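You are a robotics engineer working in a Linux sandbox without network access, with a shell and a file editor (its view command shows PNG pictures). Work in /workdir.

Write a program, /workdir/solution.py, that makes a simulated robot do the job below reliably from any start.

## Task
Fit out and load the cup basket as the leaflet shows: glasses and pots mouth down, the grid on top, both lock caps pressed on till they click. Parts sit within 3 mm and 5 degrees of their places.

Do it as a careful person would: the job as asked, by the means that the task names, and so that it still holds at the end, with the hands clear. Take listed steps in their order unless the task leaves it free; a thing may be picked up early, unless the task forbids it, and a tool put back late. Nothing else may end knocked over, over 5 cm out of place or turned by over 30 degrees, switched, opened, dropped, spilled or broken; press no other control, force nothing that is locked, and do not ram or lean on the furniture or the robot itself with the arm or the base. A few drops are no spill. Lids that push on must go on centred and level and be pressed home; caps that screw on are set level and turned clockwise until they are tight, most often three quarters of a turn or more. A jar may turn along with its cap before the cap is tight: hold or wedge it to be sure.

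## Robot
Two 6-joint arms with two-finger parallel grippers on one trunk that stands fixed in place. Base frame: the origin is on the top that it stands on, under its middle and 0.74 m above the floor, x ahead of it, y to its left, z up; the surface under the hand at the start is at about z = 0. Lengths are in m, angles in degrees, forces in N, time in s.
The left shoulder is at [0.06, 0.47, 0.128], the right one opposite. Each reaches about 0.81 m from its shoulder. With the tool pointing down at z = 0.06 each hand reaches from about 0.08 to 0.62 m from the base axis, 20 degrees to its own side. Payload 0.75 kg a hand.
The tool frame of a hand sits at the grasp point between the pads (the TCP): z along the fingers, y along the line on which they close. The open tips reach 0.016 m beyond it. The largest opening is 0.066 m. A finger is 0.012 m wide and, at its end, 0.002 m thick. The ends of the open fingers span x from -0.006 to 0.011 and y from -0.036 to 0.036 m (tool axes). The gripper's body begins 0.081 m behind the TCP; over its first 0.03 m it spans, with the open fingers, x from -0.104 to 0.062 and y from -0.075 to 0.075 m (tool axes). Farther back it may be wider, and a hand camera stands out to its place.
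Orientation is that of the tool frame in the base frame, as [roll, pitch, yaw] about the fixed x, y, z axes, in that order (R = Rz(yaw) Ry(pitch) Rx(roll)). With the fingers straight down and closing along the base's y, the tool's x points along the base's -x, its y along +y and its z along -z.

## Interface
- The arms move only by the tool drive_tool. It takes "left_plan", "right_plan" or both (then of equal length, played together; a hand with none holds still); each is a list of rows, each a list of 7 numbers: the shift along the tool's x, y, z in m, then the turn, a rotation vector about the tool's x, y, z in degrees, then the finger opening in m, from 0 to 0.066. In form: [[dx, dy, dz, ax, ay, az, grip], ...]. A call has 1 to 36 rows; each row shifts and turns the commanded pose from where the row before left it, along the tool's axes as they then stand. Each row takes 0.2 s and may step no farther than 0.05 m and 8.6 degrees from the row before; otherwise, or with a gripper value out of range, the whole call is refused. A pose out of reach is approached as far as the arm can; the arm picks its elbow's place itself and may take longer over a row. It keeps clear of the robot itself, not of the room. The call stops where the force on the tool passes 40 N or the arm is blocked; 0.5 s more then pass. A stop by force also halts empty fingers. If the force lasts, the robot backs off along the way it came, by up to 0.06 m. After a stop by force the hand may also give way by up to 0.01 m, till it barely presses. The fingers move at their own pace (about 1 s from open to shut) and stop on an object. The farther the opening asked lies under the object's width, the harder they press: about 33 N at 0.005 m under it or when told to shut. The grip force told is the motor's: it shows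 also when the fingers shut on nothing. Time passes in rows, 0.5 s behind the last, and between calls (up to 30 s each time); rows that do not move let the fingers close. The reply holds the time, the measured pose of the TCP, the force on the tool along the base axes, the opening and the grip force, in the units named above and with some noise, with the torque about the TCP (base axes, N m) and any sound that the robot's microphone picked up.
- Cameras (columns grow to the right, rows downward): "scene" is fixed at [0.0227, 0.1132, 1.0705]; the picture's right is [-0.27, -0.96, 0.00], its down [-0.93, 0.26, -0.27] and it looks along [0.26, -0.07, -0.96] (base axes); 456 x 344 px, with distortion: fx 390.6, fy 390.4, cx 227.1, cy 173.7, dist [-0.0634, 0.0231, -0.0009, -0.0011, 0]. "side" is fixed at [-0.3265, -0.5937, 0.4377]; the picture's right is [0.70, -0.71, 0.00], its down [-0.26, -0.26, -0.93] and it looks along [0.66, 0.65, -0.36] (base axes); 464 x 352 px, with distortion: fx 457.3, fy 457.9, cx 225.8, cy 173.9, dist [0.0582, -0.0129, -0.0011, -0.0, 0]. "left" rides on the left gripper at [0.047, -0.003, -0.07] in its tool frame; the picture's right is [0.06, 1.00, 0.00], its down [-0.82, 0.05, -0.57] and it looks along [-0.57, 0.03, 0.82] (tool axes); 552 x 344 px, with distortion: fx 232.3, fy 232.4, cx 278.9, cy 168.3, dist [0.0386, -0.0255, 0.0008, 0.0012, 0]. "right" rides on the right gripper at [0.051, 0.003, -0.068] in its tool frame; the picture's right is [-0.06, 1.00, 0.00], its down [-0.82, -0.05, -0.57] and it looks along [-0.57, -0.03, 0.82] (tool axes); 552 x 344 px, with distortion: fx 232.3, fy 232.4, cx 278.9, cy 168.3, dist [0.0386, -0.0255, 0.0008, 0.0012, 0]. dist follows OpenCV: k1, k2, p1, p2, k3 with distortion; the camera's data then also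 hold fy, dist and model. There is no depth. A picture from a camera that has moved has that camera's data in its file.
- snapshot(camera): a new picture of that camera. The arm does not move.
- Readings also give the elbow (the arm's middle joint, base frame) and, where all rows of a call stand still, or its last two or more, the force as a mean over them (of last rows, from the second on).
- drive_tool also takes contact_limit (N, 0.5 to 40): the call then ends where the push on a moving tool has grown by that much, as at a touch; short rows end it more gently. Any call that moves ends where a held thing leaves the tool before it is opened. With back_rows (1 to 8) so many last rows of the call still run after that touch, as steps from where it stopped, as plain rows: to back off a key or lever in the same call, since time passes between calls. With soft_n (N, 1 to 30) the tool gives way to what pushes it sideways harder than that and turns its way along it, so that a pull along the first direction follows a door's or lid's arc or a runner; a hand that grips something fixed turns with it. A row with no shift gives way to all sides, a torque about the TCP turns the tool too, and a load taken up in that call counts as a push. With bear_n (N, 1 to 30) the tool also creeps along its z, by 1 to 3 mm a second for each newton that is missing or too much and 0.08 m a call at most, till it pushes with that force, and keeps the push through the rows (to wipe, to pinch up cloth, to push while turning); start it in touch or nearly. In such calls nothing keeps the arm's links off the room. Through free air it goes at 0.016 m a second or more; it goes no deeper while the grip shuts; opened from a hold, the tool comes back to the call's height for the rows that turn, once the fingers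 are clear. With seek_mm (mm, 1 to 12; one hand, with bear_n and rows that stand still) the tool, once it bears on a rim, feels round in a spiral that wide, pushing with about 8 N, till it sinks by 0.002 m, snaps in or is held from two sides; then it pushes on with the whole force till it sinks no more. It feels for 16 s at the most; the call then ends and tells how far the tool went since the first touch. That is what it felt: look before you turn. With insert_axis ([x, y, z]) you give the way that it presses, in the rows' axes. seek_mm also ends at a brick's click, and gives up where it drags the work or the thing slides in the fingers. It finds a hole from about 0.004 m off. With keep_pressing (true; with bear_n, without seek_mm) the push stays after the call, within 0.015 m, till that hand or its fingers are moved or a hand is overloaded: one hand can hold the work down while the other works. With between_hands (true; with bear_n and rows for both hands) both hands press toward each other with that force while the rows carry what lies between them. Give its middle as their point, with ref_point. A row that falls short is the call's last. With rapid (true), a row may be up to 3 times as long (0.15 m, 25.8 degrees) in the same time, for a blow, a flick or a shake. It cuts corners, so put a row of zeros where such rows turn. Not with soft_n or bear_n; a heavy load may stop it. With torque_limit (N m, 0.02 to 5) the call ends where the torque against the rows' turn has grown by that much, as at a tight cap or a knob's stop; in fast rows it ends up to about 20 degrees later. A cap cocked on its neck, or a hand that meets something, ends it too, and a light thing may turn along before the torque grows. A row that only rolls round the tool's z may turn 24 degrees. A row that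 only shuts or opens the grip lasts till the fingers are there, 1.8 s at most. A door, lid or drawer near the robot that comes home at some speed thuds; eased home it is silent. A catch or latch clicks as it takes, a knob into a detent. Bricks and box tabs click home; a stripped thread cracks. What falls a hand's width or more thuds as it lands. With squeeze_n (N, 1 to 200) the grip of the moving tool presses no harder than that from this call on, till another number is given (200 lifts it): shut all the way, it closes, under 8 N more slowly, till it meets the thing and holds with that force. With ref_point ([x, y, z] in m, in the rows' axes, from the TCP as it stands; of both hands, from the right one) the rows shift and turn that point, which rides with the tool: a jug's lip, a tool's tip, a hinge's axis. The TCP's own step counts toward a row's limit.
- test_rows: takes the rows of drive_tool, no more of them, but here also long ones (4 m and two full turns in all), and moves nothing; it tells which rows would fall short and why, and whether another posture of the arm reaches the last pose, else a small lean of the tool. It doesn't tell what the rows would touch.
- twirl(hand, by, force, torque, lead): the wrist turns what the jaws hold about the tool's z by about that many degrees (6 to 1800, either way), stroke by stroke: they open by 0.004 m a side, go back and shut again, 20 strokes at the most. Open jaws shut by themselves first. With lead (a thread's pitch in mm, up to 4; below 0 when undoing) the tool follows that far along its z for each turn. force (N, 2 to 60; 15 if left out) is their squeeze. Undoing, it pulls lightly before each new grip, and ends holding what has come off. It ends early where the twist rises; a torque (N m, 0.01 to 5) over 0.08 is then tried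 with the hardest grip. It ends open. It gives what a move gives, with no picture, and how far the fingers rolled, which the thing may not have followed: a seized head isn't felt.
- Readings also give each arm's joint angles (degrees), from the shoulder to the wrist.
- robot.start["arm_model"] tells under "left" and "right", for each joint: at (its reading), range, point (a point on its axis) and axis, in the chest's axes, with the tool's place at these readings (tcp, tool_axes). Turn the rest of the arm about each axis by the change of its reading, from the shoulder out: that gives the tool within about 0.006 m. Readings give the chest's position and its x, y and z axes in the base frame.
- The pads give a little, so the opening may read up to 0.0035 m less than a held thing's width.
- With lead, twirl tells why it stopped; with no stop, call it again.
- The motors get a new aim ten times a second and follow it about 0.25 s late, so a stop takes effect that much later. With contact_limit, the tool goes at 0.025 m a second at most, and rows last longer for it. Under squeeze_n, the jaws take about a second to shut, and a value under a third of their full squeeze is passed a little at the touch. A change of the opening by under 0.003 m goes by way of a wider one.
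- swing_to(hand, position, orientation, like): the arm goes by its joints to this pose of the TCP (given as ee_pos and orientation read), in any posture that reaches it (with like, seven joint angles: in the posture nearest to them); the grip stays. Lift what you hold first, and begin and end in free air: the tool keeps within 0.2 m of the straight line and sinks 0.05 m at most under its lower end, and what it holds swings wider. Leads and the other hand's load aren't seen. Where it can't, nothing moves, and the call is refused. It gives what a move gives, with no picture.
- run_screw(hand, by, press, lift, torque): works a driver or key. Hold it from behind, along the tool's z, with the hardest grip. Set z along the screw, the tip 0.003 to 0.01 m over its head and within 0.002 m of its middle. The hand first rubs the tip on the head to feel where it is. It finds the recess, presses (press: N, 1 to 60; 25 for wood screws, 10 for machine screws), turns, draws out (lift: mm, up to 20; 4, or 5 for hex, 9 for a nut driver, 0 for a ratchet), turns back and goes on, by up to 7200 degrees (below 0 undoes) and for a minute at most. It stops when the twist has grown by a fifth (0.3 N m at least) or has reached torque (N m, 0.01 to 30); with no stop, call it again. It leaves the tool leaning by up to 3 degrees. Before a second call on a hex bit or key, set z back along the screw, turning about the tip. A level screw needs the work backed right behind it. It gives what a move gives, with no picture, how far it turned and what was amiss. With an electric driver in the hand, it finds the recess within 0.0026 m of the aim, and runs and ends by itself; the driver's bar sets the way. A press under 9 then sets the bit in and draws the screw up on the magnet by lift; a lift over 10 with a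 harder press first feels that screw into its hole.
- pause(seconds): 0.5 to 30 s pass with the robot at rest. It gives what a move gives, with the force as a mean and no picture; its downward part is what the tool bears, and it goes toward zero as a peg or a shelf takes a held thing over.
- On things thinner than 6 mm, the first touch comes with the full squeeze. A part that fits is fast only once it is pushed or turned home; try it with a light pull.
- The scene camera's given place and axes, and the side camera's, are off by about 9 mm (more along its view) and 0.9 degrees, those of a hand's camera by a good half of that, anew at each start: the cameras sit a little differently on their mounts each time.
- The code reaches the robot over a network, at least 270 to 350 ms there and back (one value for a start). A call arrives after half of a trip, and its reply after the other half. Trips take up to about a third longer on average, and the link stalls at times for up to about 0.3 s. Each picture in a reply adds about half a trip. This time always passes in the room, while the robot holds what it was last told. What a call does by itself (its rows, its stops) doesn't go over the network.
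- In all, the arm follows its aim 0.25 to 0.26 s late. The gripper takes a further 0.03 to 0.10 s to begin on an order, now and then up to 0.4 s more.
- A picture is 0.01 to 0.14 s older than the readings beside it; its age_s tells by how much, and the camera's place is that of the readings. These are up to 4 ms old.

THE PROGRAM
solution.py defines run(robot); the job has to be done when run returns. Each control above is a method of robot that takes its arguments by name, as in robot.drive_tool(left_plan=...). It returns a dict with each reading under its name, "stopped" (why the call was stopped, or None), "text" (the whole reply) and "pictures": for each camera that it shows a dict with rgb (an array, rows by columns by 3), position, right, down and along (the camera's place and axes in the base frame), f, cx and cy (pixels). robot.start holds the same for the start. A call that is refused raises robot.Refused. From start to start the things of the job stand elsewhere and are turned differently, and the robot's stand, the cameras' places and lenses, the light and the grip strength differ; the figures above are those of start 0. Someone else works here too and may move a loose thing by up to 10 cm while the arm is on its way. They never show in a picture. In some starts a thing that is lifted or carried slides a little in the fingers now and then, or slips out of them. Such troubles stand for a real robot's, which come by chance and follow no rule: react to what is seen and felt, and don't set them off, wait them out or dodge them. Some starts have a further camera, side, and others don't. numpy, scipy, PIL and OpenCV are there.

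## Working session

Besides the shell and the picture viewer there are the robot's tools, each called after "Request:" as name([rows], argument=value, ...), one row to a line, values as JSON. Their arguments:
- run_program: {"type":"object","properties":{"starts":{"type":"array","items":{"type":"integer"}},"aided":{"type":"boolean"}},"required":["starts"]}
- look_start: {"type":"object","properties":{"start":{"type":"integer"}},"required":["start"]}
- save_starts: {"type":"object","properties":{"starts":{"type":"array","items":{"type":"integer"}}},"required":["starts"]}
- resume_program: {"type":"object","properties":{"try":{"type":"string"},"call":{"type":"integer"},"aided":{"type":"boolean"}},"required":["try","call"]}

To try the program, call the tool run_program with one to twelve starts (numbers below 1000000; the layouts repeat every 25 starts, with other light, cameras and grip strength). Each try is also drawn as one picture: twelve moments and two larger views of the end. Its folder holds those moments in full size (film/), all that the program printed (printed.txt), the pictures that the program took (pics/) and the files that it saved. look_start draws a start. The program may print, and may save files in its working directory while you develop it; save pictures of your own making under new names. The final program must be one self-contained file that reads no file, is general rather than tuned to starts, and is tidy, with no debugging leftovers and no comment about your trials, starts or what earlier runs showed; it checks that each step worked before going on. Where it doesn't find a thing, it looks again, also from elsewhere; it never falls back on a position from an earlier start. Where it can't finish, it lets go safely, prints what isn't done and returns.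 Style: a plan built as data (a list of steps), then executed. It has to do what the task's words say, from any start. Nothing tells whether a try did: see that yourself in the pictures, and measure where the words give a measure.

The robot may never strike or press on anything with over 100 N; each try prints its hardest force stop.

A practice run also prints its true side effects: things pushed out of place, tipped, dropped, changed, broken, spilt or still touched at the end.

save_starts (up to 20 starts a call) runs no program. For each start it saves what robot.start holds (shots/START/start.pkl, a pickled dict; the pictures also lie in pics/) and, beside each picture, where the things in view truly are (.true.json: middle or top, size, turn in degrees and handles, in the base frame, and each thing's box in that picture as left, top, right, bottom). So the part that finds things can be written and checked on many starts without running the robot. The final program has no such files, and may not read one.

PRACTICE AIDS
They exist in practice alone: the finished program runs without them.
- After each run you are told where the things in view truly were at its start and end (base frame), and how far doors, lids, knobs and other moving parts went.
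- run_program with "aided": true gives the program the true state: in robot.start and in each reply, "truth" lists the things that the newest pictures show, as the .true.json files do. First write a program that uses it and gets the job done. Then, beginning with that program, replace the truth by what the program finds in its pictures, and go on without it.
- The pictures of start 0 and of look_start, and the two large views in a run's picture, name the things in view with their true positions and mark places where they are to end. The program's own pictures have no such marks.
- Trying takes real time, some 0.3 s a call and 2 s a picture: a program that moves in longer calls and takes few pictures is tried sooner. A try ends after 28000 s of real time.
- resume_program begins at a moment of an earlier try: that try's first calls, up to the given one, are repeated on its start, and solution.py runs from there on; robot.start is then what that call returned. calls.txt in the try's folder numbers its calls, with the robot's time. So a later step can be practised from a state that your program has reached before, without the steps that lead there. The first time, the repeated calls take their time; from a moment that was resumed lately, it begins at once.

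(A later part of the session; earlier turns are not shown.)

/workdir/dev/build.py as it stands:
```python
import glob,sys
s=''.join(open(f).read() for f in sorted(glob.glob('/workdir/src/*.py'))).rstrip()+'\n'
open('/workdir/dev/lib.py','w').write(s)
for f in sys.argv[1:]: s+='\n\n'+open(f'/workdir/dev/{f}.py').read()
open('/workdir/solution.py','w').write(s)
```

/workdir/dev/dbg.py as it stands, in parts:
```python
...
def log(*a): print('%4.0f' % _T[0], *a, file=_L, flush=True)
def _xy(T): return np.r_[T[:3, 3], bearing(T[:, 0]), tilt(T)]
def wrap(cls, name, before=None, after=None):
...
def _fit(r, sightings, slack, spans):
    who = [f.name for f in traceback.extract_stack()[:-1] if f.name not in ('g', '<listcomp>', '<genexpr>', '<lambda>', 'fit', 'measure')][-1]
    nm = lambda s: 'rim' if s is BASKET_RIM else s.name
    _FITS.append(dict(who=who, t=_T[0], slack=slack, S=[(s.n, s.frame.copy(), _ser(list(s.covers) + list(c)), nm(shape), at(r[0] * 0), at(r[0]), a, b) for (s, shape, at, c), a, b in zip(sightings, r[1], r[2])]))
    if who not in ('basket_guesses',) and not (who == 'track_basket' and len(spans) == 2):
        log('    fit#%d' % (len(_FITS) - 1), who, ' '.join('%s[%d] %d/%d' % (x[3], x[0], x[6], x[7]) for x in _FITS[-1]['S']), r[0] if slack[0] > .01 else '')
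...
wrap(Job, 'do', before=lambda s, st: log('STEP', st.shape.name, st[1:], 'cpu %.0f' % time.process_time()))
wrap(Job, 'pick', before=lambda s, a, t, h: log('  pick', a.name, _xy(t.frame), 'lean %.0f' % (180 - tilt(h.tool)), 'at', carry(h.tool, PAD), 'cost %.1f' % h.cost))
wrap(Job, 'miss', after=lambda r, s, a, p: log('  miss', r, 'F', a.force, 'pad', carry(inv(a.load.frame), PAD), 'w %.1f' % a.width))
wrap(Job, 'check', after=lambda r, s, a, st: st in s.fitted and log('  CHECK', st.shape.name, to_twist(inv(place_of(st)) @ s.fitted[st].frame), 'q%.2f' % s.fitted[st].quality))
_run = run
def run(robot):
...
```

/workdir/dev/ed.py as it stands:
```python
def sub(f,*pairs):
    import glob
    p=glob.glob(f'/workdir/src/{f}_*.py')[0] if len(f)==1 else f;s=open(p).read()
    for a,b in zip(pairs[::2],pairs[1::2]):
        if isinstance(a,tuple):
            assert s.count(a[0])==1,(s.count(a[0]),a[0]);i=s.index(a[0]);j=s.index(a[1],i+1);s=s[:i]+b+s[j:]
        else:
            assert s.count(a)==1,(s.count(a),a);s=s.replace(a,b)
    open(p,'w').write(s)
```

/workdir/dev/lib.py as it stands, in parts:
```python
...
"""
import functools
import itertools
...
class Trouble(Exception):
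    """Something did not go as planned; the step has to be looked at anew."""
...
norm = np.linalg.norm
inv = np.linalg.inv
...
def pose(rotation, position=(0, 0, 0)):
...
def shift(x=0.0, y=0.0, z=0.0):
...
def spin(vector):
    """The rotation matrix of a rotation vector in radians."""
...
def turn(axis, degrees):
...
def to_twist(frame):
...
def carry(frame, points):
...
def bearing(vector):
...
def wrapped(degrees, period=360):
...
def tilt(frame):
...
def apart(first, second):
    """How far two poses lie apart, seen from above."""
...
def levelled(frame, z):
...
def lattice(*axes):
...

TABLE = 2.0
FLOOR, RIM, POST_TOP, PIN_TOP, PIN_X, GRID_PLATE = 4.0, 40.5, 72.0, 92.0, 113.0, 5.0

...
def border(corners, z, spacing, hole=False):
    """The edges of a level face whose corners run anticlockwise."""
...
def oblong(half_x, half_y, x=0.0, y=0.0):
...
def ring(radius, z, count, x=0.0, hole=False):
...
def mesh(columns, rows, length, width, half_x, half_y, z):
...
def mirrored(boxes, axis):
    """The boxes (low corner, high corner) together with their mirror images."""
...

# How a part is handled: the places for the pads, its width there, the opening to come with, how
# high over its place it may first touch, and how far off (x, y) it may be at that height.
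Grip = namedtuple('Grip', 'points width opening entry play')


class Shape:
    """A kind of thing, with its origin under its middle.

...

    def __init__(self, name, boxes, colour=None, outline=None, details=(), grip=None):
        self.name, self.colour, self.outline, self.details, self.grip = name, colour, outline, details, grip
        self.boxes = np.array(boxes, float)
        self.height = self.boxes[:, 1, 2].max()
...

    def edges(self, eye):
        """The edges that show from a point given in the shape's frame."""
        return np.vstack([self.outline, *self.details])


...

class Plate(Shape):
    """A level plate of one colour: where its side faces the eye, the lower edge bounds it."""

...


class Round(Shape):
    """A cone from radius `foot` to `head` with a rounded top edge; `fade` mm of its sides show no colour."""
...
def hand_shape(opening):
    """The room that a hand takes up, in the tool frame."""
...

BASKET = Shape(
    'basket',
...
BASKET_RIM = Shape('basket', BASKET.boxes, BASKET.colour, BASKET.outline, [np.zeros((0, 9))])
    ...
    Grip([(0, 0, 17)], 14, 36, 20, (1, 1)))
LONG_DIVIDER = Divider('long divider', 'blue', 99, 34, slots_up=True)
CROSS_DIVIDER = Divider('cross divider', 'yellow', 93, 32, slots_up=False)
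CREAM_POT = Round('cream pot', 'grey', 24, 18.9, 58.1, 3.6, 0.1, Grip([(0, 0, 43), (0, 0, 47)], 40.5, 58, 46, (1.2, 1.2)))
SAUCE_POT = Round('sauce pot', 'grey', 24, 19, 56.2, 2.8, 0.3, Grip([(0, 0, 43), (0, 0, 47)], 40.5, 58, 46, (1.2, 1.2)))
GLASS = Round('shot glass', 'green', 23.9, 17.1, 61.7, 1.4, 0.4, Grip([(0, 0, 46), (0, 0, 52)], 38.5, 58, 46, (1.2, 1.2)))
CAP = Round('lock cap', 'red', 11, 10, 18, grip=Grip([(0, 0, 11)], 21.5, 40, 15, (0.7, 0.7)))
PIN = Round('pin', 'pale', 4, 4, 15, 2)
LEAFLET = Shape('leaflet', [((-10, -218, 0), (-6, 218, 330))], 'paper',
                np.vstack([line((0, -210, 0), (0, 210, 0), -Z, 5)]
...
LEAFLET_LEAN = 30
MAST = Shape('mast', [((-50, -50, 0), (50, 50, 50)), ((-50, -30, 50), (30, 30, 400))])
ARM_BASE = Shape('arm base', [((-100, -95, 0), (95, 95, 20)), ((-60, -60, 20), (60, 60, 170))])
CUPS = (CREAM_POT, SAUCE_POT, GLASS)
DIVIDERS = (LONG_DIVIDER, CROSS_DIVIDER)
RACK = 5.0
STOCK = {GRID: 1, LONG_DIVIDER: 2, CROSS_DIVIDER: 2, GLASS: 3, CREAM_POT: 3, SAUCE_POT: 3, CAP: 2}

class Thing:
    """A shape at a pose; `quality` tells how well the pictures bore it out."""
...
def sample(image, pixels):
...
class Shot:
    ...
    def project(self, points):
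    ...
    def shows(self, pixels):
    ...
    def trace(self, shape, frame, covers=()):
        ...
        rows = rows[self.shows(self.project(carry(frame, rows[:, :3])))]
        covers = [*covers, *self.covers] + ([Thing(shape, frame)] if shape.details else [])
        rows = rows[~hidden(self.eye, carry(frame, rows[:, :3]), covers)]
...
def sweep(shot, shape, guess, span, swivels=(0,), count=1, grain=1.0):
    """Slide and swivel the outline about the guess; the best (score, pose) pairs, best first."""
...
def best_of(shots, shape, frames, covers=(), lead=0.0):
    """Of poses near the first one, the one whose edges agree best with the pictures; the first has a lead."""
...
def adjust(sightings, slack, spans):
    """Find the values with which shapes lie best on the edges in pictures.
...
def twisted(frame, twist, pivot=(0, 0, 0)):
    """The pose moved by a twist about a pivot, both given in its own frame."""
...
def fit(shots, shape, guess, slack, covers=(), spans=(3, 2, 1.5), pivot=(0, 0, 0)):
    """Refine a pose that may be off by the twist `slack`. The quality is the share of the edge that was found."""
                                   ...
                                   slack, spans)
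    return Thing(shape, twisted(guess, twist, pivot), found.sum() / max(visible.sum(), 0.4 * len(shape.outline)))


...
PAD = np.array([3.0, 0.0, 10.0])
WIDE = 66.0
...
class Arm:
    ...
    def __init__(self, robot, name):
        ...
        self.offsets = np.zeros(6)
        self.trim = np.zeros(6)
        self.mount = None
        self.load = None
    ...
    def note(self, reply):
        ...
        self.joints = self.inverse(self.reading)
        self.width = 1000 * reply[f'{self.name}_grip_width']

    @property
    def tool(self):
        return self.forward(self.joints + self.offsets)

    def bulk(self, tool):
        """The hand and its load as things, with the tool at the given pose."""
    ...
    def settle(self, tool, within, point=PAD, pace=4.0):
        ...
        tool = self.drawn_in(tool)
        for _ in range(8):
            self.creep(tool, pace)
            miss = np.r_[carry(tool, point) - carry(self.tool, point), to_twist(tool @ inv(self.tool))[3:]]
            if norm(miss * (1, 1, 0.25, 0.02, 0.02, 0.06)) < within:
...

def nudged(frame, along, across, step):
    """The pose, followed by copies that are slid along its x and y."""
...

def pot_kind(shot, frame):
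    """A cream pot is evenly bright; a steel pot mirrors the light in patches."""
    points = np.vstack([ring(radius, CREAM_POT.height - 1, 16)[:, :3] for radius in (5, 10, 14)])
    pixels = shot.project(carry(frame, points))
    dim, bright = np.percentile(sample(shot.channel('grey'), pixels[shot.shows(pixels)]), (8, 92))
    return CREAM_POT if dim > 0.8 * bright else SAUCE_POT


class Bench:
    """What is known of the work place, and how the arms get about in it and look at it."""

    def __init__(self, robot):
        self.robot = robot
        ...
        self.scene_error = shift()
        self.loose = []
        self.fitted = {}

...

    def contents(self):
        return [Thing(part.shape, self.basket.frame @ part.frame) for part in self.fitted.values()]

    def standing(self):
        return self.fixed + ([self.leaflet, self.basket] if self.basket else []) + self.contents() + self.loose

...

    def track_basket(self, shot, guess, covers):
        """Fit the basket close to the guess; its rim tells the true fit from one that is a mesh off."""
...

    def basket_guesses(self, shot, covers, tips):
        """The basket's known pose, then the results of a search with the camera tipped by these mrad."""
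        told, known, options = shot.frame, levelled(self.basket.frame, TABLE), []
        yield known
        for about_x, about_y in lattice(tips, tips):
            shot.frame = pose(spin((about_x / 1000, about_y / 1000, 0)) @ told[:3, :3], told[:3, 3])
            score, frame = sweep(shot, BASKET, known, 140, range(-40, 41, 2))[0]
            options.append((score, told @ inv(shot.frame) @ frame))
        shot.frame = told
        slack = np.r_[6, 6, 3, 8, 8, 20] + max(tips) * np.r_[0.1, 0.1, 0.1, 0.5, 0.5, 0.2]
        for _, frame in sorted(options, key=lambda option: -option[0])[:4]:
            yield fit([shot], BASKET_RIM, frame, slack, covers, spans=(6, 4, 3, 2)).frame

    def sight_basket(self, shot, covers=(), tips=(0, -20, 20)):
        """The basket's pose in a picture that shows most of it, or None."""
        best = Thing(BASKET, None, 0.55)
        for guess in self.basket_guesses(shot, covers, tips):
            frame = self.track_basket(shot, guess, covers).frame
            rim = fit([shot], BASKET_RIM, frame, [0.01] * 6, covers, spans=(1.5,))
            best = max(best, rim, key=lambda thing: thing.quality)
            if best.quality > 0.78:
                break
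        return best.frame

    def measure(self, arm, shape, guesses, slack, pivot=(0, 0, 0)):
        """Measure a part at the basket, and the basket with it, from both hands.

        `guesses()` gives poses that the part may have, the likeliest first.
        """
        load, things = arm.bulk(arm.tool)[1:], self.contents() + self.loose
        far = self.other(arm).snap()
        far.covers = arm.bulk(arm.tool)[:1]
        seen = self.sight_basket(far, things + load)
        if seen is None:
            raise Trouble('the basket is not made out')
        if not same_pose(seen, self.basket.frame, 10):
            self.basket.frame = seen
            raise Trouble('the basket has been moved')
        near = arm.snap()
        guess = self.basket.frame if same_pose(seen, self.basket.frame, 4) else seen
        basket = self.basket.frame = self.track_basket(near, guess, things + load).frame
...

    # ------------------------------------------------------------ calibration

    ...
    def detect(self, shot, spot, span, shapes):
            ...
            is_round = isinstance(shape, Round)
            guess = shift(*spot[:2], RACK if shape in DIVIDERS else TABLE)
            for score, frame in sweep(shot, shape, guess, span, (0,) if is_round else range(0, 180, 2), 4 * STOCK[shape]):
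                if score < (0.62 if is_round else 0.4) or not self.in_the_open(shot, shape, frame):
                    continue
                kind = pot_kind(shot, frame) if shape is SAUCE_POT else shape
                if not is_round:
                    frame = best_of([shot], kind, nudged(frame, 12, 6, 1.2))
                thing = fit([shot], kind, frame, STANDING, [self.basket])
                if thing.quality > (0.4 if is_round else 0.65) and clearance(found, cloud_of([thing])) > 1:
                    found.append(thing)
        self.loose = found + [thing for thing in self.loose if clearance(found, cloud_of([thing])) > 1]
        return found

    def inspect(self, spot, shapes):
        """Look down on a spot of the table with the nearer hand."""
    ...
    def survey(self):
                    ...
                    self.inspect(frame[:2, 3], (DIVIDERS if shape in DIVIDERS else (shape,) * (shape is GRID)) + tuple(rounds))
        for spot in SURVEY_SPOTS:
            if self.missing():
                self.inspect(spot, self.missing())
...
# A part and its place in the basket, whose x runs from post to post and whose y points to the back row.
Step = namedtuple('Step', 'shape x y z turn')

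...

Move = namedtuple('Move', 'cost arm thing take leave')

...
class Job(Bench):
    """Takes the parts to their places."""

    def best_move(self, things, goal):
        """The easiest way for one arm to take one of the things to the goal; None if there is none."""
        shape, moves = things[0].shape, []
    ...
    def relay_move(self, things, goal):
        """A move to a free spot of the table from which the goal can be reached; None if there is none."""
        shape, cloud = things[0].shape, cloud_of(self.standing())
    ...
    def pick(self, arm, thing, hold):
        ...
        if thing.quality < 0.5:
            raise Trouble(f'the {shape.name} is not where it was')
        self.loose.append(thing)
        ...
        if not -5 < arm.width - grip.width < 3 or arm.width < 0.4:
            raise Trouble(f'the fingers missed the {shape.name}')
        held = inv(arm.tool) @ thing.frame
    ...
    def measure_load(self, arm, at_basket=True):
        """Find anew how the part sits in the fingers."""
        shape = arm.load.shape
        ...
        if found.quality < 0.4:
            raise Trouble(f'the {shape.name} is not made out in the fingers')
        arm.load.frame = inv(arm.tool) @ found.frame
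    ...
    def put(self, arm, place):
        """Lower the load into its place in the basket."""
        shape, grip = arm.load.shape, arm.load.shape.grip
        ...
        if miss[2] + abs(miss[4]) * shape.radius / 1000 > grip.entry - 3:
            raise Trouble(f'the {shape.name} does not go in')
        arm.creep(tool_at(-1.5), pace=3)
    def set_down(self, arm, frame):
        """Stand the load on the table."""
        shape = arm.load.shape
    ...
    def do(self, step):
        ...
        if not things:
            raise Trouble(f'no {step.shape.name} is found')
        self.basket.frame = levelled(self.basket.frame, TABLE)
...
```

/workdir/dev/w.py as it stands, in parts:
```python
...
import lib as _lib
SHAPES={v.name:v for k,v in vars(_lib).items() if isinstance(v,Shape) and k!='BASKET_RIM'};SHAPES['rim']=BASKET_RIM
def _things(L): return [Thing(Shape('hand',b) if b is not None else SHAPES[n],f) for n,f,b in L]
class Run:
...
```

View /workdir/v/a.png

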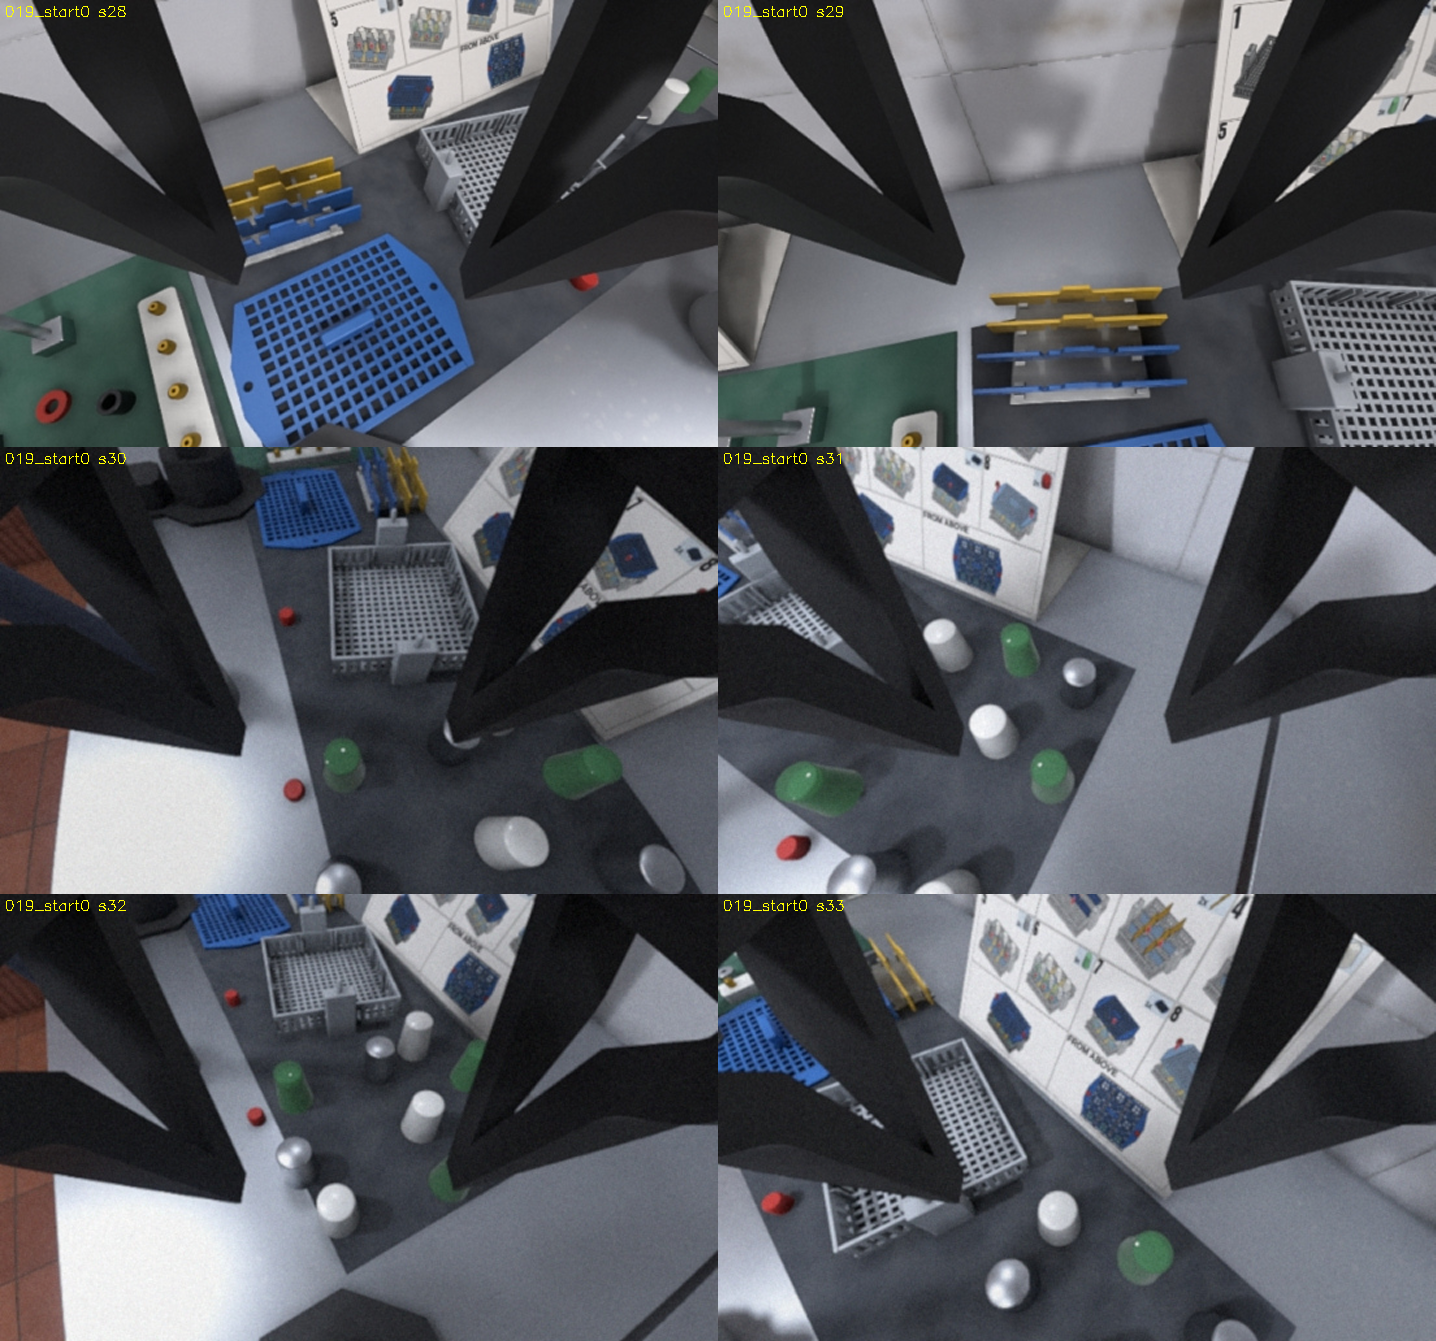

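```bash
cd /workdir && cp -r src dev/src_v1 && cat > dev/t.py <<'EOF'
from ed import sub
sub('a', 'import functools', 'import copy\nimport functools')
sub('b',
('# How a part is handled', 'class Shape:'),
'''# How a part is handled: the places for the pads, its width there, the opening to come with, how
# high over its place it may first touch, and how far off (x, y) it may be at that height.
Grip = namedtuple('Grip', 'points width opening entry play')


''',
'''colour=None, outline=None, details=(), grip=None):
        self.name, self.colour, self.outline, self.details, self.grip = name, colour, outline, details, grip
''','''colour=None, outline=None, grip=None):
        self.name, self.colour, self.outline, self.grip = name, colour, outline, grip
''',
'        return np.vstack([self.outline, *self.details])','        return self.outline',
('class Plate(Shape):','class Round(Shape):'),
'''class Perforated(Shape):
    """A thing with a mesh of holes that lie `pitch` apart; `rim` is the same thing without them."""

    def __init__(self, name, boxes, colour, outline, holes, pitch, thickness, grip):
        super().__init__(name, boxes, colour, outline, grip)
        self.pitch, self.thickness, self.holes = pitch, thickness, []
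        self.rim = copy.copy(self)
        self.holes = holes

    def edges(self, eye):
        """Where a side faces the eye, its lower edge bounds the colour."""
        rows = np.vstack([self.outline, *self.holes])
        rows[((eye - rows[:, :3]) * rows[:, 6:]).sum(1) > 0, 2] -= self.thickness
        return rows


''',
('BASKET = Shape(','LONG_DIVIDER ='),
'''def grid_shape(name, z, under=()):
    """The grid with its underside at that height, on top of some boxes."""
    top = z + GRID_PLATE
    boxes = [((-x, -y, z), (x, y, top)) for x, y in ((102, 88), (113, 58), (124, 28))]
    corners = [(124, -25), (124, 25), (102, 88), (-102, 88), (-124, 25), (-124, -25), (-102, -88), (102, -88)]
    holes = [mesh(14, 12, 188, 160, 4.47, 4.47, top)] + [ring(4.6, top, 16, x, True) for x in (PIN_X, -PIN_X)]
    return Perforated(name, [*boxes, ((-30, -7, z), (30, 7, z + 33)), *under], 'blue', border(corners, top, 4),
                      holes, (188 / 14, 160 / 12), GRID_PLATE, Grip([(0, 0, z + 17)], 14, 36, 20, (1, 1)))


BASKET = Perforated(
    'basket',
    np.concatenate([mirrored([((-104, 94, 0), (104, 98, RIM))], Y),
                    mirrored([((100, -98, 0), (104, 98, RIM)), ((103, -22, 0), (122, 22, POST_TOP)),
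                              ((PIN_X - 4, -4, POST_TOP), (PIN_X + 4, 4, PIN_TOP))], X)]),
    'pale',
    np.vstack([border(oblong(104, 98), RIM, 5), border(oblong(100, 94), RIM, 5, hole=True)]
              + [border(oblong(9.5, 22, x), POST_TOP, 4) for x in (112.5, -112.5)]),
    [mesh(18, 16, 200, 188, 3.3, 3.6, FLOOR)], (200 / 18, 188 / 16), 0,
    Grip([(PIN_X, 0, 58)], 44, 62, 10, (2, 2)))
GRID = grid_shape('grid', 0)
COVERED_BASKET = grid_shape('covered basket', POST_TOP, BASKET.boxes)
''',
"PIN = Round('pin', 'pale', 4, 4, 15, 2)\n", "",
"CAP = Round('lock cap', 'red', 11, 10, 18, grip=Grip([(0, 0, 11)], 21.5, 40, 15, (0.7, 0.7)))",
"CAP = Round('lock cap', 'red', 11, 11, 18, 1.5, 0, Grip([(0, 0, 11)], 22, 40, 15, (0.7, 0.7)))",
"RACK = 5.0\n", "",
"MAST = Shape(", "RACK = Shape('rack', [((-68, -22, -5), (68, 22, 14))])\nMAST = Shape(",
"TABLE = 2.0\n", "TABLE, RACK_TOP = 2.0, 7.0\n")
sub('c', 'if shape.details else', 'if isinstance(shape, Perforated) else',
    '0.4 * len(shape.outline)))\n', '''0.2 * len(shape.outline)))


def nudged(frame, along, across, step):
    """The pose, followed by copies that are slid along its x and y."""
    slides = lattice(np.arange(-along, along + 0.1, step), np.arange(-across, across + 0.1, step))
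    return [frame] + [frame @ shift(x, y) for x, y in slides]


def track_mesh(shot, shape, guess, covers):
    """Fit a perforated thing close to the guess; its rim tells the true fit from one that is a mesh off."""
    frame = best_of([shot], shape, nudged(guess, 6, 6, 1), covers)
    frame = fit([shot], shape, frame, (2, 2, 3, 10, 10, 10), covers, spans=(4, 3, 2)).frame
    meshes = [frame @ shift(*slide) for slide in lattice((0, -1, 1), (0, -1, 1)) * shape.pitch]
    frame = best_of([shot], shape.rim, meshes, covers, lead=4)
    return fit([shot], shape, frame, (1, 1, 1, 5, 5, 5), covers, spans=(2, 1.5))
''')
sub('d', """        self.width = 1000 * reply[f'{self.name}_grip_width']
""", """        self.width = 1000 * reply[f'{self.name}_grip_width']
        self.force = np.array(reply[f'{self.name}_force'])

    def holds(self, shape):
        return max(shape.grip.width - 7, 1) < self.width < shape.grip.width + 4
""",
"""        for _ in range(8):
            self.creep(tool, pace)
""", """        for count in range(8):
            self.creep(tool, pace)
""",
"""                return
            self.trim =""", """                return
            if count and norm(miss[:3]) > 7:
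                raise Trouble(f'something is in the way of the {self.name} hand')
            self.trim =""")
sub('f',
('def nudged(','def pot_kind'), '',
('def pot_kind','class Bench'), '''def pot_kind(shot, frame):
    """A cream pot is evenly bright, a steel pot mirrors the light in patches, and neither is coloured."""
    points = np.vstack([ring(radius, CREAM_POT.height - 1, 16)[:, :3] for radius in (5, 10, 14)])
    pixels = shot.project(carry(frame, points))
    colours = sample(shot.rgb, pixels[shot.shows(pixels)])
    if np.ptp(colours.mean(0)) > 0.2 * colours.mean():
        return None
    dim, bright = np.percentile(colours.mean(1), (8, 92))
    return CREAM_POT if dim > 0.8 * bright else SAUCE_POT


''',
"for part in self.fitted.values()]\n\n    def standing", "for part in self.fitted.values() if part.shape is not GRID]\n\n    def standing",
"        self.loose = []\n", "        self.rack = []\n        self.loose = []\n",
"return self.fixed + ([self.leaflet", "return self.fixed + self.rack + ([self.leaflet",
('    def track_basket','    # ------------------------------------------------------------ calibration'),
'''    def basket_guesses(self, shot, covers, tips):
        """The basket's known pose, then the results of a search with the camera tipped by these mrad."""
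        shape, told, known, options = self.basket.shape, shot.frame, levelled(self.basket.frame, TABLE), []
        yield known
        for about_x, about_y in lattice(tips, tips):
            shot.frame = pose(spin((about_x / 1000, about_y / 1000, 0)) @ told[:3, :3], told[:3, 3])
            score, frame = sweep(shot, shape, known, 140, range(-40, 41, 2))[0]
            options.append((score, told @ inv(shot.frame) @ frame))
        shot.frame = told
        slack = np.r_[6, 6, 3, 8, 8, 20] + max(tips) * np.r_[0.1, 0.1, 0.1, 0.5, 0.5, 0.2]
        for _, frame in sorted(options, key=lambda option: -option[0])[:4]:
            yield fit([shot], shape.rim, frame, slack, covers, spans=(6, 4, 3, 2)).frame

    def sight_basket(self, shot, covers=(), tips=(0, -20, 20)):
        """The basket's pose in a picture that shows much of it, or None."""
        shape = self.basket.shape
        best = Thing(shape, None, 0.55)
        for guess in self.basket_guesses(shot, covers, tips):
            things = [*covers, *self.contents(guess)]
            rim = fit([shot], shape.rim, track_mesh(shot, shape, guess, things).frame, [0.01] * 6, things, spans=(1.5,))
            best = max(best, rim, key=lambda thing: thing.quality)
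            if best.quality > 0.78:
                break
        return best.frame

    def find_basket(self):
        """Look for the basket with an empty hand, from more than one place if need be."""
        for dip, arm in itertools.product((62, 46, 75), [arm for arm in self.arms if arm.load is None]):
            self.rest(self.other(arm))
            self.aim_camera(arm, carry(self.basket.frame, 40 * Z), 330, dip)
            frame = self.sight_basket(arm.snap(), self.loose)
            if frame is not None:
                self.basket.frame = levelled(frame, TABLE)
                return
        raise Trouble('the basket is not found')

    def measure(self, arm, shape, guesses, slack, pivot=(0, 0, 0)):
        """Measure a part at the basket, and the basket with it, from both hands.

        `guesses()` gives poses that the part may have, the likeliest first.
        """
        things = self.loose + [Thing(shape, guesses()[0])]
        far = self.other(arm).snap()
        far.covers = arm.bulk(arm.tool)[:1]
        seen = self.sight_basket(far, things)
        if seen is not None and not same_pose(seen, self.basket.frame, 10):
            raise Trouble('the basket has been moved')
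        near = arm.snap()
        guess = self.basket.frame if seen is None or same_pose(seen, self.basket.frame, 4) else seen
        basket = track_mesh(near, self.basket.shape, guess, things + self.contents(guess))
        if seen is not None:
            far.frame = basket.frame @ inv(seen) @ far.frame
        elif basket.quality < 0.6 and shape is not GRID:
            raise Trouble('the basket is not made out')
        self.basket.frame = basket.frame
        shots, covers = [near] if seen is None else [near, far], [self.basket] + self.contents()

        def refined(frame):
            def basket_at(values):
                return twisted(basket.frame, values[:6])

            def part_at(values):
                return twisted(frame, values[6:], pivot)

            sightings = [(near, basket.shape, basket_at, self.loose + self.contents() + [Thing(shape, frame)]),
                         (near, shape, part_at, covers),
                         (far, shape, lambda values: basket.frame @ inv(basket_at(values)) @ part_at(values), covers + self.loose)]
            values, found, visible = adjust(sightings[:len(shots) + 1], np.r_[1.5, 1.5, 1.5, 5, 5, 5, slack], (4, 3, 2, 1.5))
            return Thing(shape, part_at(values), found[1:].sum() / max(visible[1:].sum(), 20)), basket_at(values)

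        likely, searched = refined(guesses()[0]), refined(best_of(shots, shape, guesses(), covers))
        part, self.basket.frame = searched if searched[0].quality > likely[0].quality + 0.06 else likely
        return part

''',
'''    def contents(self):
        return [Thing(part.shape, self.basket.frame @ part.frame) for part in self.fitted.values() if part.shape is not GRID]
''','''    def contents(self, frame=None):
        """The parts in the basket, if it stood at that pose. A fitted grid belongs to the basket's own shape."""
        frame = self.basket.frame if frame is None else frame
        return [Thing(part.shape, frame @ part.frame) for part in self.fitted.values() if part.shape is not GRID]
''',
"RACK if shape in DIVIDERS else TABLE", "RACK_TOP if shape in DIVIDERS else TABLE",
"(0.62 if is_round else 0.4)", "(0.5 if is_round else 0.4)",
'''                if not is_round:
                    frame = best_of''','''                if kind is None:
                    continue
                if not is_round:
                    frame = best_of''',
"(0.4 if is_round else 0.65)", "(0.5 if is_round else 0.65)",
'''        return found

    def inspect''','''        self.rack += [Thing(RACK, thing.frame) for thing in found if thing.shape in DIVIDERS]
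        return found

    def inspect''',
'''        for spot in SURVEY_SPOTS:
''','''        for thing in [thing for thing in self.loose if thing.shape in DIVIDERS]:
            if set(DIVIDERS) & set(self.missing()):
                self.inspect(thing.frame[:2, 3], DIVIDERS)
        for spot in SURVEY_SPOTS:
''')
EOF
./py dev/t.py && cat > src/g_job.py <<'EOF'
# ---------------------------------------------------------------- the job

# A part and its place in the basket, whose x runs from post to post and whose y points to the back row.
Step = namedtuple('Step', 'shape x y z turn')

PLAN = (
    [Step(LONG_DIVIDER, 0, y, FLOOR, 0) for y in (32, -32)]
    + [Step(CROSS_DIVIDER, x, 0, FLOOR, 90) for x in (34, -34)]
    + [Step(CREAM_POT, x, 64, FLOOR, 0) for x in (-68, 0, 68)]
    + [Step(SAUCE_POT, x, 0, FLOOR, 0) for x in (-68, 0, 68)]
    + [Step(GLASS, x, -64, FLOOR, 0) for x in (-68, 0, 68)]
    + [Step(GRID, 0, 0, POST_TOP, 0)]
    + [Step(CAP, x, 0, POST_TOP + GRID_PLATE, 0) for x in (-PIN_X, PIN_X)])

ATTEMPTS = 10
# A divider goes in one end first: its slide along, its height over the rim and its tilt in degrees.
DIVIDER_WAY_IN = ((-2, 4, 0), (-2, 4, 3), (-2, 0, 3), (2, 0, 3), (2, -6, 0), (0, -9, 0))
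PRESS_FORCE = 34.0

Move = namedtuple('Move', 'cost arm thing take leave')


def place_of(step):
    return shift(step.x, step.y, step.z) @ turn(Z, step.turn)


def sits_right(step, frame):
    """Whether a pose in the basket is the step's place, with room left for the error of measuring."""
    error = inv(place_of(step)) @ frame
    swivel = 0 if isinstance(step.shape, Round) else wrapped(bearing(error[:, 0]), 180)
    return norm(error[:3, 3] * (1, 1, 0.8)) < 2.2 and tilt(error) < 4 and abs(swivel) < 2


class Job(Bench):
    """Takes the parts to their places."""

    # ------------------------------------------------------------ choosing moves

    def best_move(self, things, goal):
        """The easiest way for one arm to take one of the things to the goal; None if there is none."""
        shape, moves = things[0].shape, []
        for thing in things:
            cloud = cloud_of([other for other in self.standing() if other is not thing])
            for arm, (cost, grip) in itertools.product([arm for arm in self.arms if not arm.load], grips_of(shape)):
                take = best_hold(arm, shape, thing.frame, grip, cloud, taking=True)
                leave = take and best_hold(arm, shape, goal, grip, cloud, taking=False)
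                if leave:
                    moves.append(Move(cost + take.cost + leave.cost, arm, thing, take, leave))
        return min(moves, key=lambda move: move.cost, default=None)

    def relay_spots(self, shape):
        """Free spots of the table, those between the arms first."""
        cloud = cloud_of(self.standing())
        spots = [Thing(shape, shift(x, y, TABLE)) for x, y in lattice(range(110, 480, 30), range(-210, 211, 30))]
        spots.sort(key=lambda spot: norm(spot.frame[:2, 3] - (200, 0)))
        return (spot for spot in spots if clearance([spot], cloud) > 30)

    def relay_move(self, things, goal):
        """A move to a free spot of the table from which the goal can be reached; None if there is none."""
        moves = (self.best_move([spot], goal) and self.best_move(things, spot.frame)
                 for spot in self.relay_spots(things[0].shape))
        return next(filter(None, moves), None)

    def leave_hold(self, arm, goal):
        """How the arm can leave its load at the goal as it holds it now; None if it can't."""
        return best_hold(arm, arm.load.shape, goal, inv(arm.load.frame), cloud_of(self.standing()), taking=False)

    def slide_move(self, step, holders):
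        """The shortest slide of the basket that brings the step's place within reach of an (arm, grip) pair."""
        frame = self.basket.frame
        others = cloud_of(self.fixed + self.rack + self.loose + [self.leaflet])
        room = min(clearance([self.basket], others) - 1, 12)
        cloud = cloud_of([thing for thing in self.standing() if thing is not self.basket])
        raised = [(arm, shift(z=step.shape.grip.entry + 4) @ place_of(step) @ turn(Z, degrees) @ grip)
                  for arm, grip in holders for degrees in step.shape.turns]
        for length, heading in lattice(range(20, 151, 10), range(0, 360, 15)):
            way = spin(Z * np.radians(heading))[:, 0]
            if (any(arm.reaches(shift(*(length - 10) * way) @ frame @ tool) for arm, tool in raised)
                    and all(clearance([Thing(BASKET, shift(*share * length * way) @ frame)], others) > room for share in (0.5, 1))):
                moves = []
                for arm, (cost, grip) in itertools.product([arm for arm in self.arms if not arm.load], grips_of(BASKET)):
                    take = best_hold(arm, BASKET, frame, grip, cloud, taking=True)
                    if take and arm.reaches(shift(*length * way) @ take.frame @ grip):
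                        leave = take._replace(frame=shift(*length * way) @ take.frame)
                        moves.append(Move(cost + take.cost, arm, self.basket, take, leave))
                if moves:
                    return min(moves, key=lambda move: move.cost)
        raise Trouble(f'the place of the {step.shape.name} is out of reach')

    # ------------------------------------------------------------ handling

    def watch(self, arm, shape, holds):
        """Set the other hand where it sees the basket and is out of the way of these holds."""
        hand, leave = hand_shape(round(WIDE)), holds[-1]
        reserved = [Thing(hand, tool) for hold in holds for tool in
                    (hold.frame @ hold.tool, shift(z=60) @ hold.frame @ hold.tool, shift(z=120) @ hold.frame @ hold.tool)]
        reserved += [Thing(hand, hold.frame @ hold.tool @ LOOK_BACK) for hold in holds[:-1]]
        reserved.append(Thing(shape, shift(z=SAFE_HEIGHT - leave.frame[2, 3]) @ leave.frame))
        heading = bearing(leave.frame[:, 1]) if shape in DIVIDERS else None
        watcher = self.other(arm)
        target = carry(self.basket.frame, (75 if shape is CAP else 45) * Z)
        tool = viewpoint(watcher, target, 290, 36 if shape is GRID else 46, self.standing() + reserved, heading)
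        if norm(to_twist(inv(watcher.tool) @ tool) / (1, 1, 1, 5, 5, 5)) > 25:
            if apart(arm.tool, self.basket.frame) < 300:
                self.rest(arm)
            self.go(watcher, tool)

    def grasp(self, arm, shape, hold):
        """Close the fingers on a thing, looking at it twice on the way down."""
        covers = [thing for thing in self.standing() if thing.shape not in (shape is BASKET and BASKET, RACK)]
        first = arm.snap()
        if isinstance(shape, Perforated):
            thing = track_mesh(first, shape, hold.frame, covers)
        else:
            thing = fit([first], shape, best_of([first], shape, nudged(hold.frame, 12, 9, 1), covers), STANDING, covers)
        if thing.quality < 0.45:
            raise Trouble(f'the {shape.name} is not where it was')
        above = shift(z=shape.height - carry(hold.tool, PAD)[2] + 14)
        arm.opening = shape.grip.opening
        arm.settle(above @ thing.frame @ hold.tool, 3, pace=14)
        shot = arm.snap()
        thing = fit([first, shot], shape, thing.frame, STANDING, covers, spans=(8, 5, 3, 2))
        thing = fit([shot], shape, thing.frame, np.divide(STANDING, 10), covers, spans=(3, 2))
        if thing.quality < 0.35:
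            raise Trouble(f'the {shape.name} is not where it was')
        arm.settle(above @ thing.frame @ hold.tool, 1.5)
        arm.settle(thing.frame @ hold.tool, 1.0)
        arm.grip(0)
        if not arm.holds(shape):
            raise Trouble(f'the fingers missed the {shape.name}')
        off_centre = carry(inv(arm.tool) @ thing.frame @ hold.tool, PAD) - PAD
        return Thing(shape, shift(*off_centre * (1, 0, 1)) @ inv(hold.tool))

    def pick(self, move):
        arm, shape = move.arm, move.thing.shape
        self.go(arm, move.take.frame @ move.take.tool @ LOOK_BACK)
        self.loose.remove(move.thing)
        self.source = move.thing
        arm.load = self.grasp(arm, shape, move.take)
        arm.creep(shift(z=shape.grip.entry + 4) @ arm.tool, pace=6)

    def slide_basket(self, move):
        arm = move.arm
        self.rest(self.other(arm))
        self.go(arm, move.take.frame @ move.take.tool @ LOOK_BACK)
        self.grasp(arm, BASKET, move.take)
        arm.creep(shift(z=2) @ move.leave.frame @ inv(move.take.frame) @ arm.tool, pace=3)
        arm.creep(shift(z=-3) @ arm.tool)
        self.basket.frame = move.leave.frame @ inv(move.take.frame) @ self.basket.frame
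        self.let_go(arm)
        self.find_basket()

    def measure_load(self, arm, at_basket=True):
        """Find anew how the part sits in the fingers."""
        shape = arm.load.shape
        if not arm.holds(shape):
            raise Trouble(f'the {shape.name} has slipped')
        pad = arm.tool @ shift(*PAD)
        frames = [twisted(pad, np.array([x, 0, z, 0, angle, 0])) @ shift(*-PAD) @ arm.load.frame for x, z, angle
                  in lattice(np.r_[0:7:1.5, -6:0:1.5], np.r_[0:12:1.5, -6:0:1.5], np.r_[0:181:20, -180:0:20])]
        slack, pivot = (2, 0.3, 2, 8, 40, 0.01 if isinstance(shape, Round) else 8), carry(inv(arm.load.frame), PAD)
        if at_basket:
            found = self.measure(arm, shape, lambda: frames, slack, pivot)
        else:
            shots = [arm.snap()]
            found = max((fit(shots, shape, frame, slack, spans=(4, 3, 2), pivot=pivot)
                         for frame in (frames[0], best_of(shots, shape, frames))), key=lambda thing: thing.quality)
        if found.quality < 0.35:
            raise Trouble(f'the {shape.name} is not made out in the fingers')
        arm.load.frame = inv(arm.tool) @ found.frame

    def miss(self, arm, place):
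        """Measure how far the load lies from a pose in the basket, as a twist."""
        self.measure_load(arm)
        return to_twist(inv(self.basket.frame @ place) @ arm.tool @ arm.load.frame)

    def put(self, arm, place):
        """Lower the load into its place in the basket."""
        shape, grip = arm.load.shape, arm.load.shape.grip

        def tool_at(height, along=0, degrees=0):
            return self.basket.frame @ place @ shift(along, 0, height) @ turn(Y, degrees) @ inv(arm.load.frame)

        def line_up(height):
            for _ in range(4):
                arm.settle(tool_at(height), 0.6, arm.load.frame[:3, 3])
                miss = self.miss(arm, place)
                if np.all(abs(miss[:2]) + (0, abs(miss[5]) * shape.radius / 1000) < grip.play) and abs(miss[4]) < 30:
                    return

        self.go(arm, tool_at(grip.entry + 24))
        self.measure_load(arm)
        line_up(grip.entry + 4)
        if shape in CUPS:
            line_up(5)
        else:
            for along, height, degrees in DIVIDER_WAY_IN if shape in DIVIDERS else ((0, -8, 0),):
                arm.creep(tool_at(grip.entry + height, along, degrees), pace=2)
            miss = self.miss(arm, place)
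            if miss[2] + abs(miss[4]) * shape.radius / 1000 > grip.entry - 3:
                raise Trouble(f'the {shape.name} does not go in')
        if shape is CAP:
            self.press(arm, tool_at(6))
        else:
            arm.creep(tool_at(-1.5), pace=3)

    def press(self, arm, tool):
        """Push down from the pose, a little harder each time, till the cap clicks."""
        for depth in np.arange(0, 30, 1.5):
            if 'click' in arm.follow([shift(z=-depth) @ tool]):
                return
            if arm.force[2] > PRESS_FORCE:
                break
        raise Trouble('the lock cap does not click')

    def set_down(self, arm, frame):
        """Stand the load on the table."""
        shape = arm.load.shape
        self.rest(self.other(arm))
        self.go(arm, shift(z=40) @ frame @ inv(arm.load.frame))
        self.measure_load(arm, at_basket=False)
        arm.settle(shift(z=20) @ frame @ inv(arm.load.frame), 1)
        arm.creep(shift(z=-4) @ frame @ inv(arm.load.frame), pace=2)
        self.let_go(arm)
        self.loose.append(Thing(shape, frame))

    def let_go(self, arm):
        arm.load = None
        arm.grip(min(arm.width + RELEASE + 1, WIDE))
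        arm.creep(shift(z=45) @ arm.tool, pace=7)
        arm.grip(WIDE)

    def check(self, arm, step):
        """Measure the part in its place; one that does not sit right counts as loose again."""
        self.fitted.pop(step, None)
        part = self.measure(arm, step.shape, lambda: nudged(self.basket.frame @ place_of(step), 7.5, 7.5, 1.5),
                            (2, 2, 2, 20, 20, 20))
        if part.quality < 0.3:
            raise Trouble(f'the {step.shape.name} is not made out in its place')
        if not sits_right(step, inv(self.basket.frame) @ part.frame):
            self.loose.append(part)
            raise Trouble(f'the {step.shape.name} does not sit right')
        self.fitted[step] = Thing(step.shape, inv(self.basket.frame) @ part.frame, part.quality)
        if step.shape is GRID:
            self.basket = Thing(COVERED_BASKET, part.frame @ inv(place_of(step)))

    # ------------------------------------------------------------ steps

    def fetch(self, step):
        """Pick up a part for the step, or bring it or the basket within reach first."""
        if not any(thing.shape is step.shape for thing in self.loose):
            self.survey()
        things = [thing for thing in self.loose if thing.shape is step.shape]
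        things = [thing for thing in things if apart(thing.frame, self.basket.frame) < 120] or things
        if not things:
            raise Trouble(f'no {step.shape.name} is found')
        goal = self.basket.frame @ place_of(step)
        move = self.best_move(things, goal)
        if move:
            self.watch(move.arm, step.shape, [move.take, move.leave])
            self.pick(move)
            self.deliver(move.arm, step, move.leave)
            return
        move = isinstance(step.shape, Round) and self.relay_move(things, goal)
        if move:
            self.rest(self.other(move.arm))
            self.pick(move)
            self.set_down(move.arm, move.leave.frame)
            return
        holders = [(arm, grip) for thing in things
                   for cloud in [cloud_of([other for other in self.standing() if other is not thing])]
                   for arm in self.arms for _, grip in grips_of(step.shape)
                   if best_hold(arm, step.shape, thing.frame, grip, cloud, taking=True)]
        self.slide_basket(self.slide_move(step, holders))

    def deliver(self, arm, step, hold):
        self.put(arm, inv(self.basket.frame) @ hold.frame)
        self.let_go(arm)
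        self.unchecked = arm
        self.check(arm, step)

    def advance(self, step):
        """Do what comes next for the step, from the state that things are in."""
        self.basket.frame = levelled(self.basket.frame, TABLE)
        arm = next((arm for arm in self.arms if arm.load), None)
        if arm is None:
            self.fetch(step)
            return
        hold = self.leave_hold(arm, self.basket.frame @ place_of(step))
        if hold:
            self.watch(arm, step.shape, [hold])
            self.deliver(arm, step, hold)
        elif isinstance(step.shape, Round):
            self.put_aside(arm)
        else:
            self.slide_basket(self.slide_move(step, [(arm, inv(arm.load.frame))]))

    def put_aside(self, arm):
        holds = (self.leave_hold(arm, spot.frame) for spot in self.relay_spots(arm.load.shape))
        hold = next(filter(None, holds), None)
        if hold is None:
            raise Trouble(f'there is no room for the {arm.load.shape.name}')
        self.set_down(arm, hold.frame)

    def back_off(self, arm):
        """Let go of what is not held properly, and rise into free air."""
        if arm.load and not arm.holds(arm.load.shape):
            arm.load = None
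        if arm.load is None and arm.opening == 0:
            arm.grip(min(arm.width + RELEASE + 1, WIDE))
        rise = SAFE_HEIGHT - lowest(arm.bulk(arm.tool))
        if rise > 10:
            arm.creep(shift(z=rise) @ arm.tool, pace=6)
        if arm.load is None and arm.opening < WIDE:
            arm.grip(WIDE)

    def recover(self):
        """Get clear after trouble and see where things stand now."""
        for arm in self.arms:
            self.back_off(arm)
        self.find_basket()
        if self.source and self.source.shape in self.missing():
            self.inspect(self.source.frame[:2, 3], [self.source.shape])

    def do(self, step):
        troubled = False
        for _ in range(ATTEMPTS):
            try:
                if troubled:
                    self.recover()
                self.advance(step)
                troubled = False
            except Trouble as trouble:
                troubled = True
            if step in self.fitted:
                return
        raise Trouble(f'the {step.shape.name} could not be fitted')


def run(robot):
    job = Job(robot)
    job.source = None
    job.calibrate()
    for step in PLAN:
        job.do(step)
EOF
cat > dev/t1.py <<'EOF'
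PLAN[:] = PLAN[:4] + PLAN[-3:]
EOF
cat > dev/t.py <<'EOF'
from ed import sub
sub('dev/dbg.py', "nm = lambda s: 'rim' if s is BASKET_RIM else s.name", "nm = lambda s: s.name + '.rim' * (isinstance(s, Perforated) and not s.holes)",
"'track_basket'", "'track_mesh'", "'fit', 'measure')", "'fit', 'measure', 'refined')",
("wrap(Job, 'pick'", "wrap(Job, 'miss'"), """wrap(Job, 'grasp', before=lambda s, a, sh, h: log('  pick', a.name, sh.name, _xy(h.frame), 'lean %.0f' % (180 - tilt(h.tool)), 'at', carry(h.tool, PAD), 'cost %.1f' % h.cost))
wrap(Job, 'slide_basket', before=lambda s, m: (log('SLIDE', (m.leave.frame - m.take.frame)[:2, 3]), print('slide', (m.leave.frame - m.take.frame)[:2, 3].round())))
wrap(Job, 'set_down', before=lambda s, a, f: log('RELAY', a.name, f[:3, 3]))
wrap(Arm, 'follow', after=lambda r, s, tools: len(tools) == 1 and traceback.extract_stack()[-3].name == 'press' and log('   press', to_twist(inv(tools[0]) @ s.tool), 'z %.1f' % s.tool[2, 3], 'F', s.force, 'w %.1f' % s.width))
""",
("wrap(Job, 'check'", "_run = run"), """wrap(globals(), 'sits_right', after=lambda r, st, f: log('  CHECK', st.shape.name, to_twist(inv(place_of(st)) @ f), r))
""")
sub('dev/w.py', ("SHAPES={", "def _things"), "SHAPES={v.name:v for k,v in vars(_lib).items() if isinstance(v,Shape)};SHAPES.update({k+'.rim':v.rim for k,v in list(SHAPES.items()) if hasattr(v,'rim')});SHAPES['rim']=BASKET.rim\n")
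EOF
./py dev/t.py; python3 dev/build.py dbg t1 && ./py -c "import w"; python3 -m pyflakes dev/lib.py 2>&1 | head
```

```text
python3.13: No module named pyflakes
```

Request:
run_program(starts=[10,2,11,0], aided=true)

```text
start 10: the program ran to its end; ended at 2 s after 3 calls; force stops 0; side effects: none; picture: runs/020_start10/film.png
truly, at the start (base frame, m): cup basket middle [0.384, 0.018, 0.048], turned 93.0 degrees; long divider middle [0.462, 0.312, 0.03], turned -105.0 degrees; cross divider middle [0.52, 0.296, 0.03], turned -105.0 degrees; long divider middle [0.491, 0.304, 0.03], turned -105.0 degrees; cross divider middle [0.549, 0.288, 0.03], turned -105.0 degrees; shot glass middle [0.229, -0.075, 0.033], turned 57.0 degrees; shot glass middle [0.38, -0.351, 0.033], turned 88.0 degrees; shot glass middle [0.478, -0.257, 0.033], turned 90.0 degrees; sauce pot middle [0.244, -0.225, 0.03], turned 68.0 degrees; sauce pot middle [0.395, -0.191, 0.03], turned 85.0 degrees; sauce pot middle [0.488, -0.343, 0.03], turned 57.0 degrees; cream pot middle [0.266, -0.368, 0.031], turned 63.0 degrees; cream pot middle [0.367, -0.271, 0.031], turned 99.0 degrees; cream pot middle [0.468, -0.164, 0.031], turned 116.0 degrees; cover grid middle [0.257, 0.328, 0.017], turned -3.0 degrees; lock cap middle [0.232, -0.294, 0.011], turned -75.0 degrees
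truly, at the end (base frame, m): cup basket middle [0.384, 0.018, 0.048], turned 93.0 degrees; long divider middle [0.462, 0.312, 0.03], turned -105.0 degrees; cross divider middle [0.52, 0.296, 0.03], turned -105.0 degrees; long divider middle [0.491, 0.304, 0.03], turned -105.0 degrees; cross divider middle [0.549, 0.288, 0.03], turned -105.0 degrees; shot glass middle [0.229, -0.075, 0.033], turned 57.0 degrees; shot glass middle [0.38, -0.351, 0.033], turned 88.0 degrees; shot glass middle [0.478, -0.257, 0.033], turned 90.0 degrees; sauce pot middle [0.244, -0.225, 0.03], turned 68.0 degrees; sauce pot middle [0.395, -0.191, 0.03], turned 85.0 degrees; sauce pot middle [0.488, -0.343, 0.03], turned 57.0 degrees; cream pot middle [0.266, -0.368, 0.031], turned 63.0 degrees; cream pot middle [0.367, -0.271, 0.031], turned 99.0 degrees; cream pot middle [0.468, -0.164, 0.031], turned 116.0 degrees; cover grid middle [0.257, 0.328, 0.017], turned -3.0 degrees; lock cap middle [0.232, -0.294, 0.011], turned -75.0 degrees
self.basket else []) + self.contents() + self.loose
                                                                                           ~~~~~~~~~~~~~^^
  File "solution.py", line 923, in contents
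    frame = self.basket.frame if frame is None else frame
            ^^^^^^^^^^^^^^^^^
AttributeError: 'NoneType' object has no attribute 'frame'

end t=2 cpu=0 shots=2

start 2: the program ran to its end; ended at 2 s after 3 calls; force stops 0; side effects: none; picture: runs/020_start2/film.png
truly, at the start (base frame, m): 
truly, at the end (base frame, m): 
self.basket else []) + self.contents() + self.loose
                                                                                           ~~~~~~~~~~~~~^^
  File "solution.py", line 923, in contents
    frame = self.basket.frame if frame is None else frame
            ^^^^^^^^^^^^^^^^^
AttributeError: 'NoneType' object has no attribute 'frame'

end t=2 cpu=0 shots=2

start 11: the program ran to its end; ended at 2 s after 3 calls; force stops 0; side effects: none; picture: runs/020_start11/film.png
truly, at the start (base frame, m): 
truly, at the end (base frame, m): 
self.basket else []) + self.contents() + self.loose
                                                                                           ~~~~~~~~~~~~~^^
  File "solution.py", line 923, in contents
    frame = self.basket.frame if frame is None else frame
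            ^^^^^^^^^^^^^^^^^
AttributeError: 'NoneType' object has no attribute 'frame'

end t=2 cpu=0 shots=2

start 0: the program ran to its end; ended at 2 s after 3 calls; force stops 0; side effects: none; picture: runs/020_start0/film.png
truly, at the start (base frame, m): 
truly, at the end (base frame, m): 
self.basket else []) + self.contents() + self.loose
                                                                                           ~~~~~~~~~~~~~^^
  File "solution.py", line 923, in contents
    frame = self.basket.frame if frame is None else frame
            ^^^^^^^^^^^^^^^^^
AttributeError: 'NoneType' object has no attribute 'frame'

end t=2 cpu=0 shots=2
```

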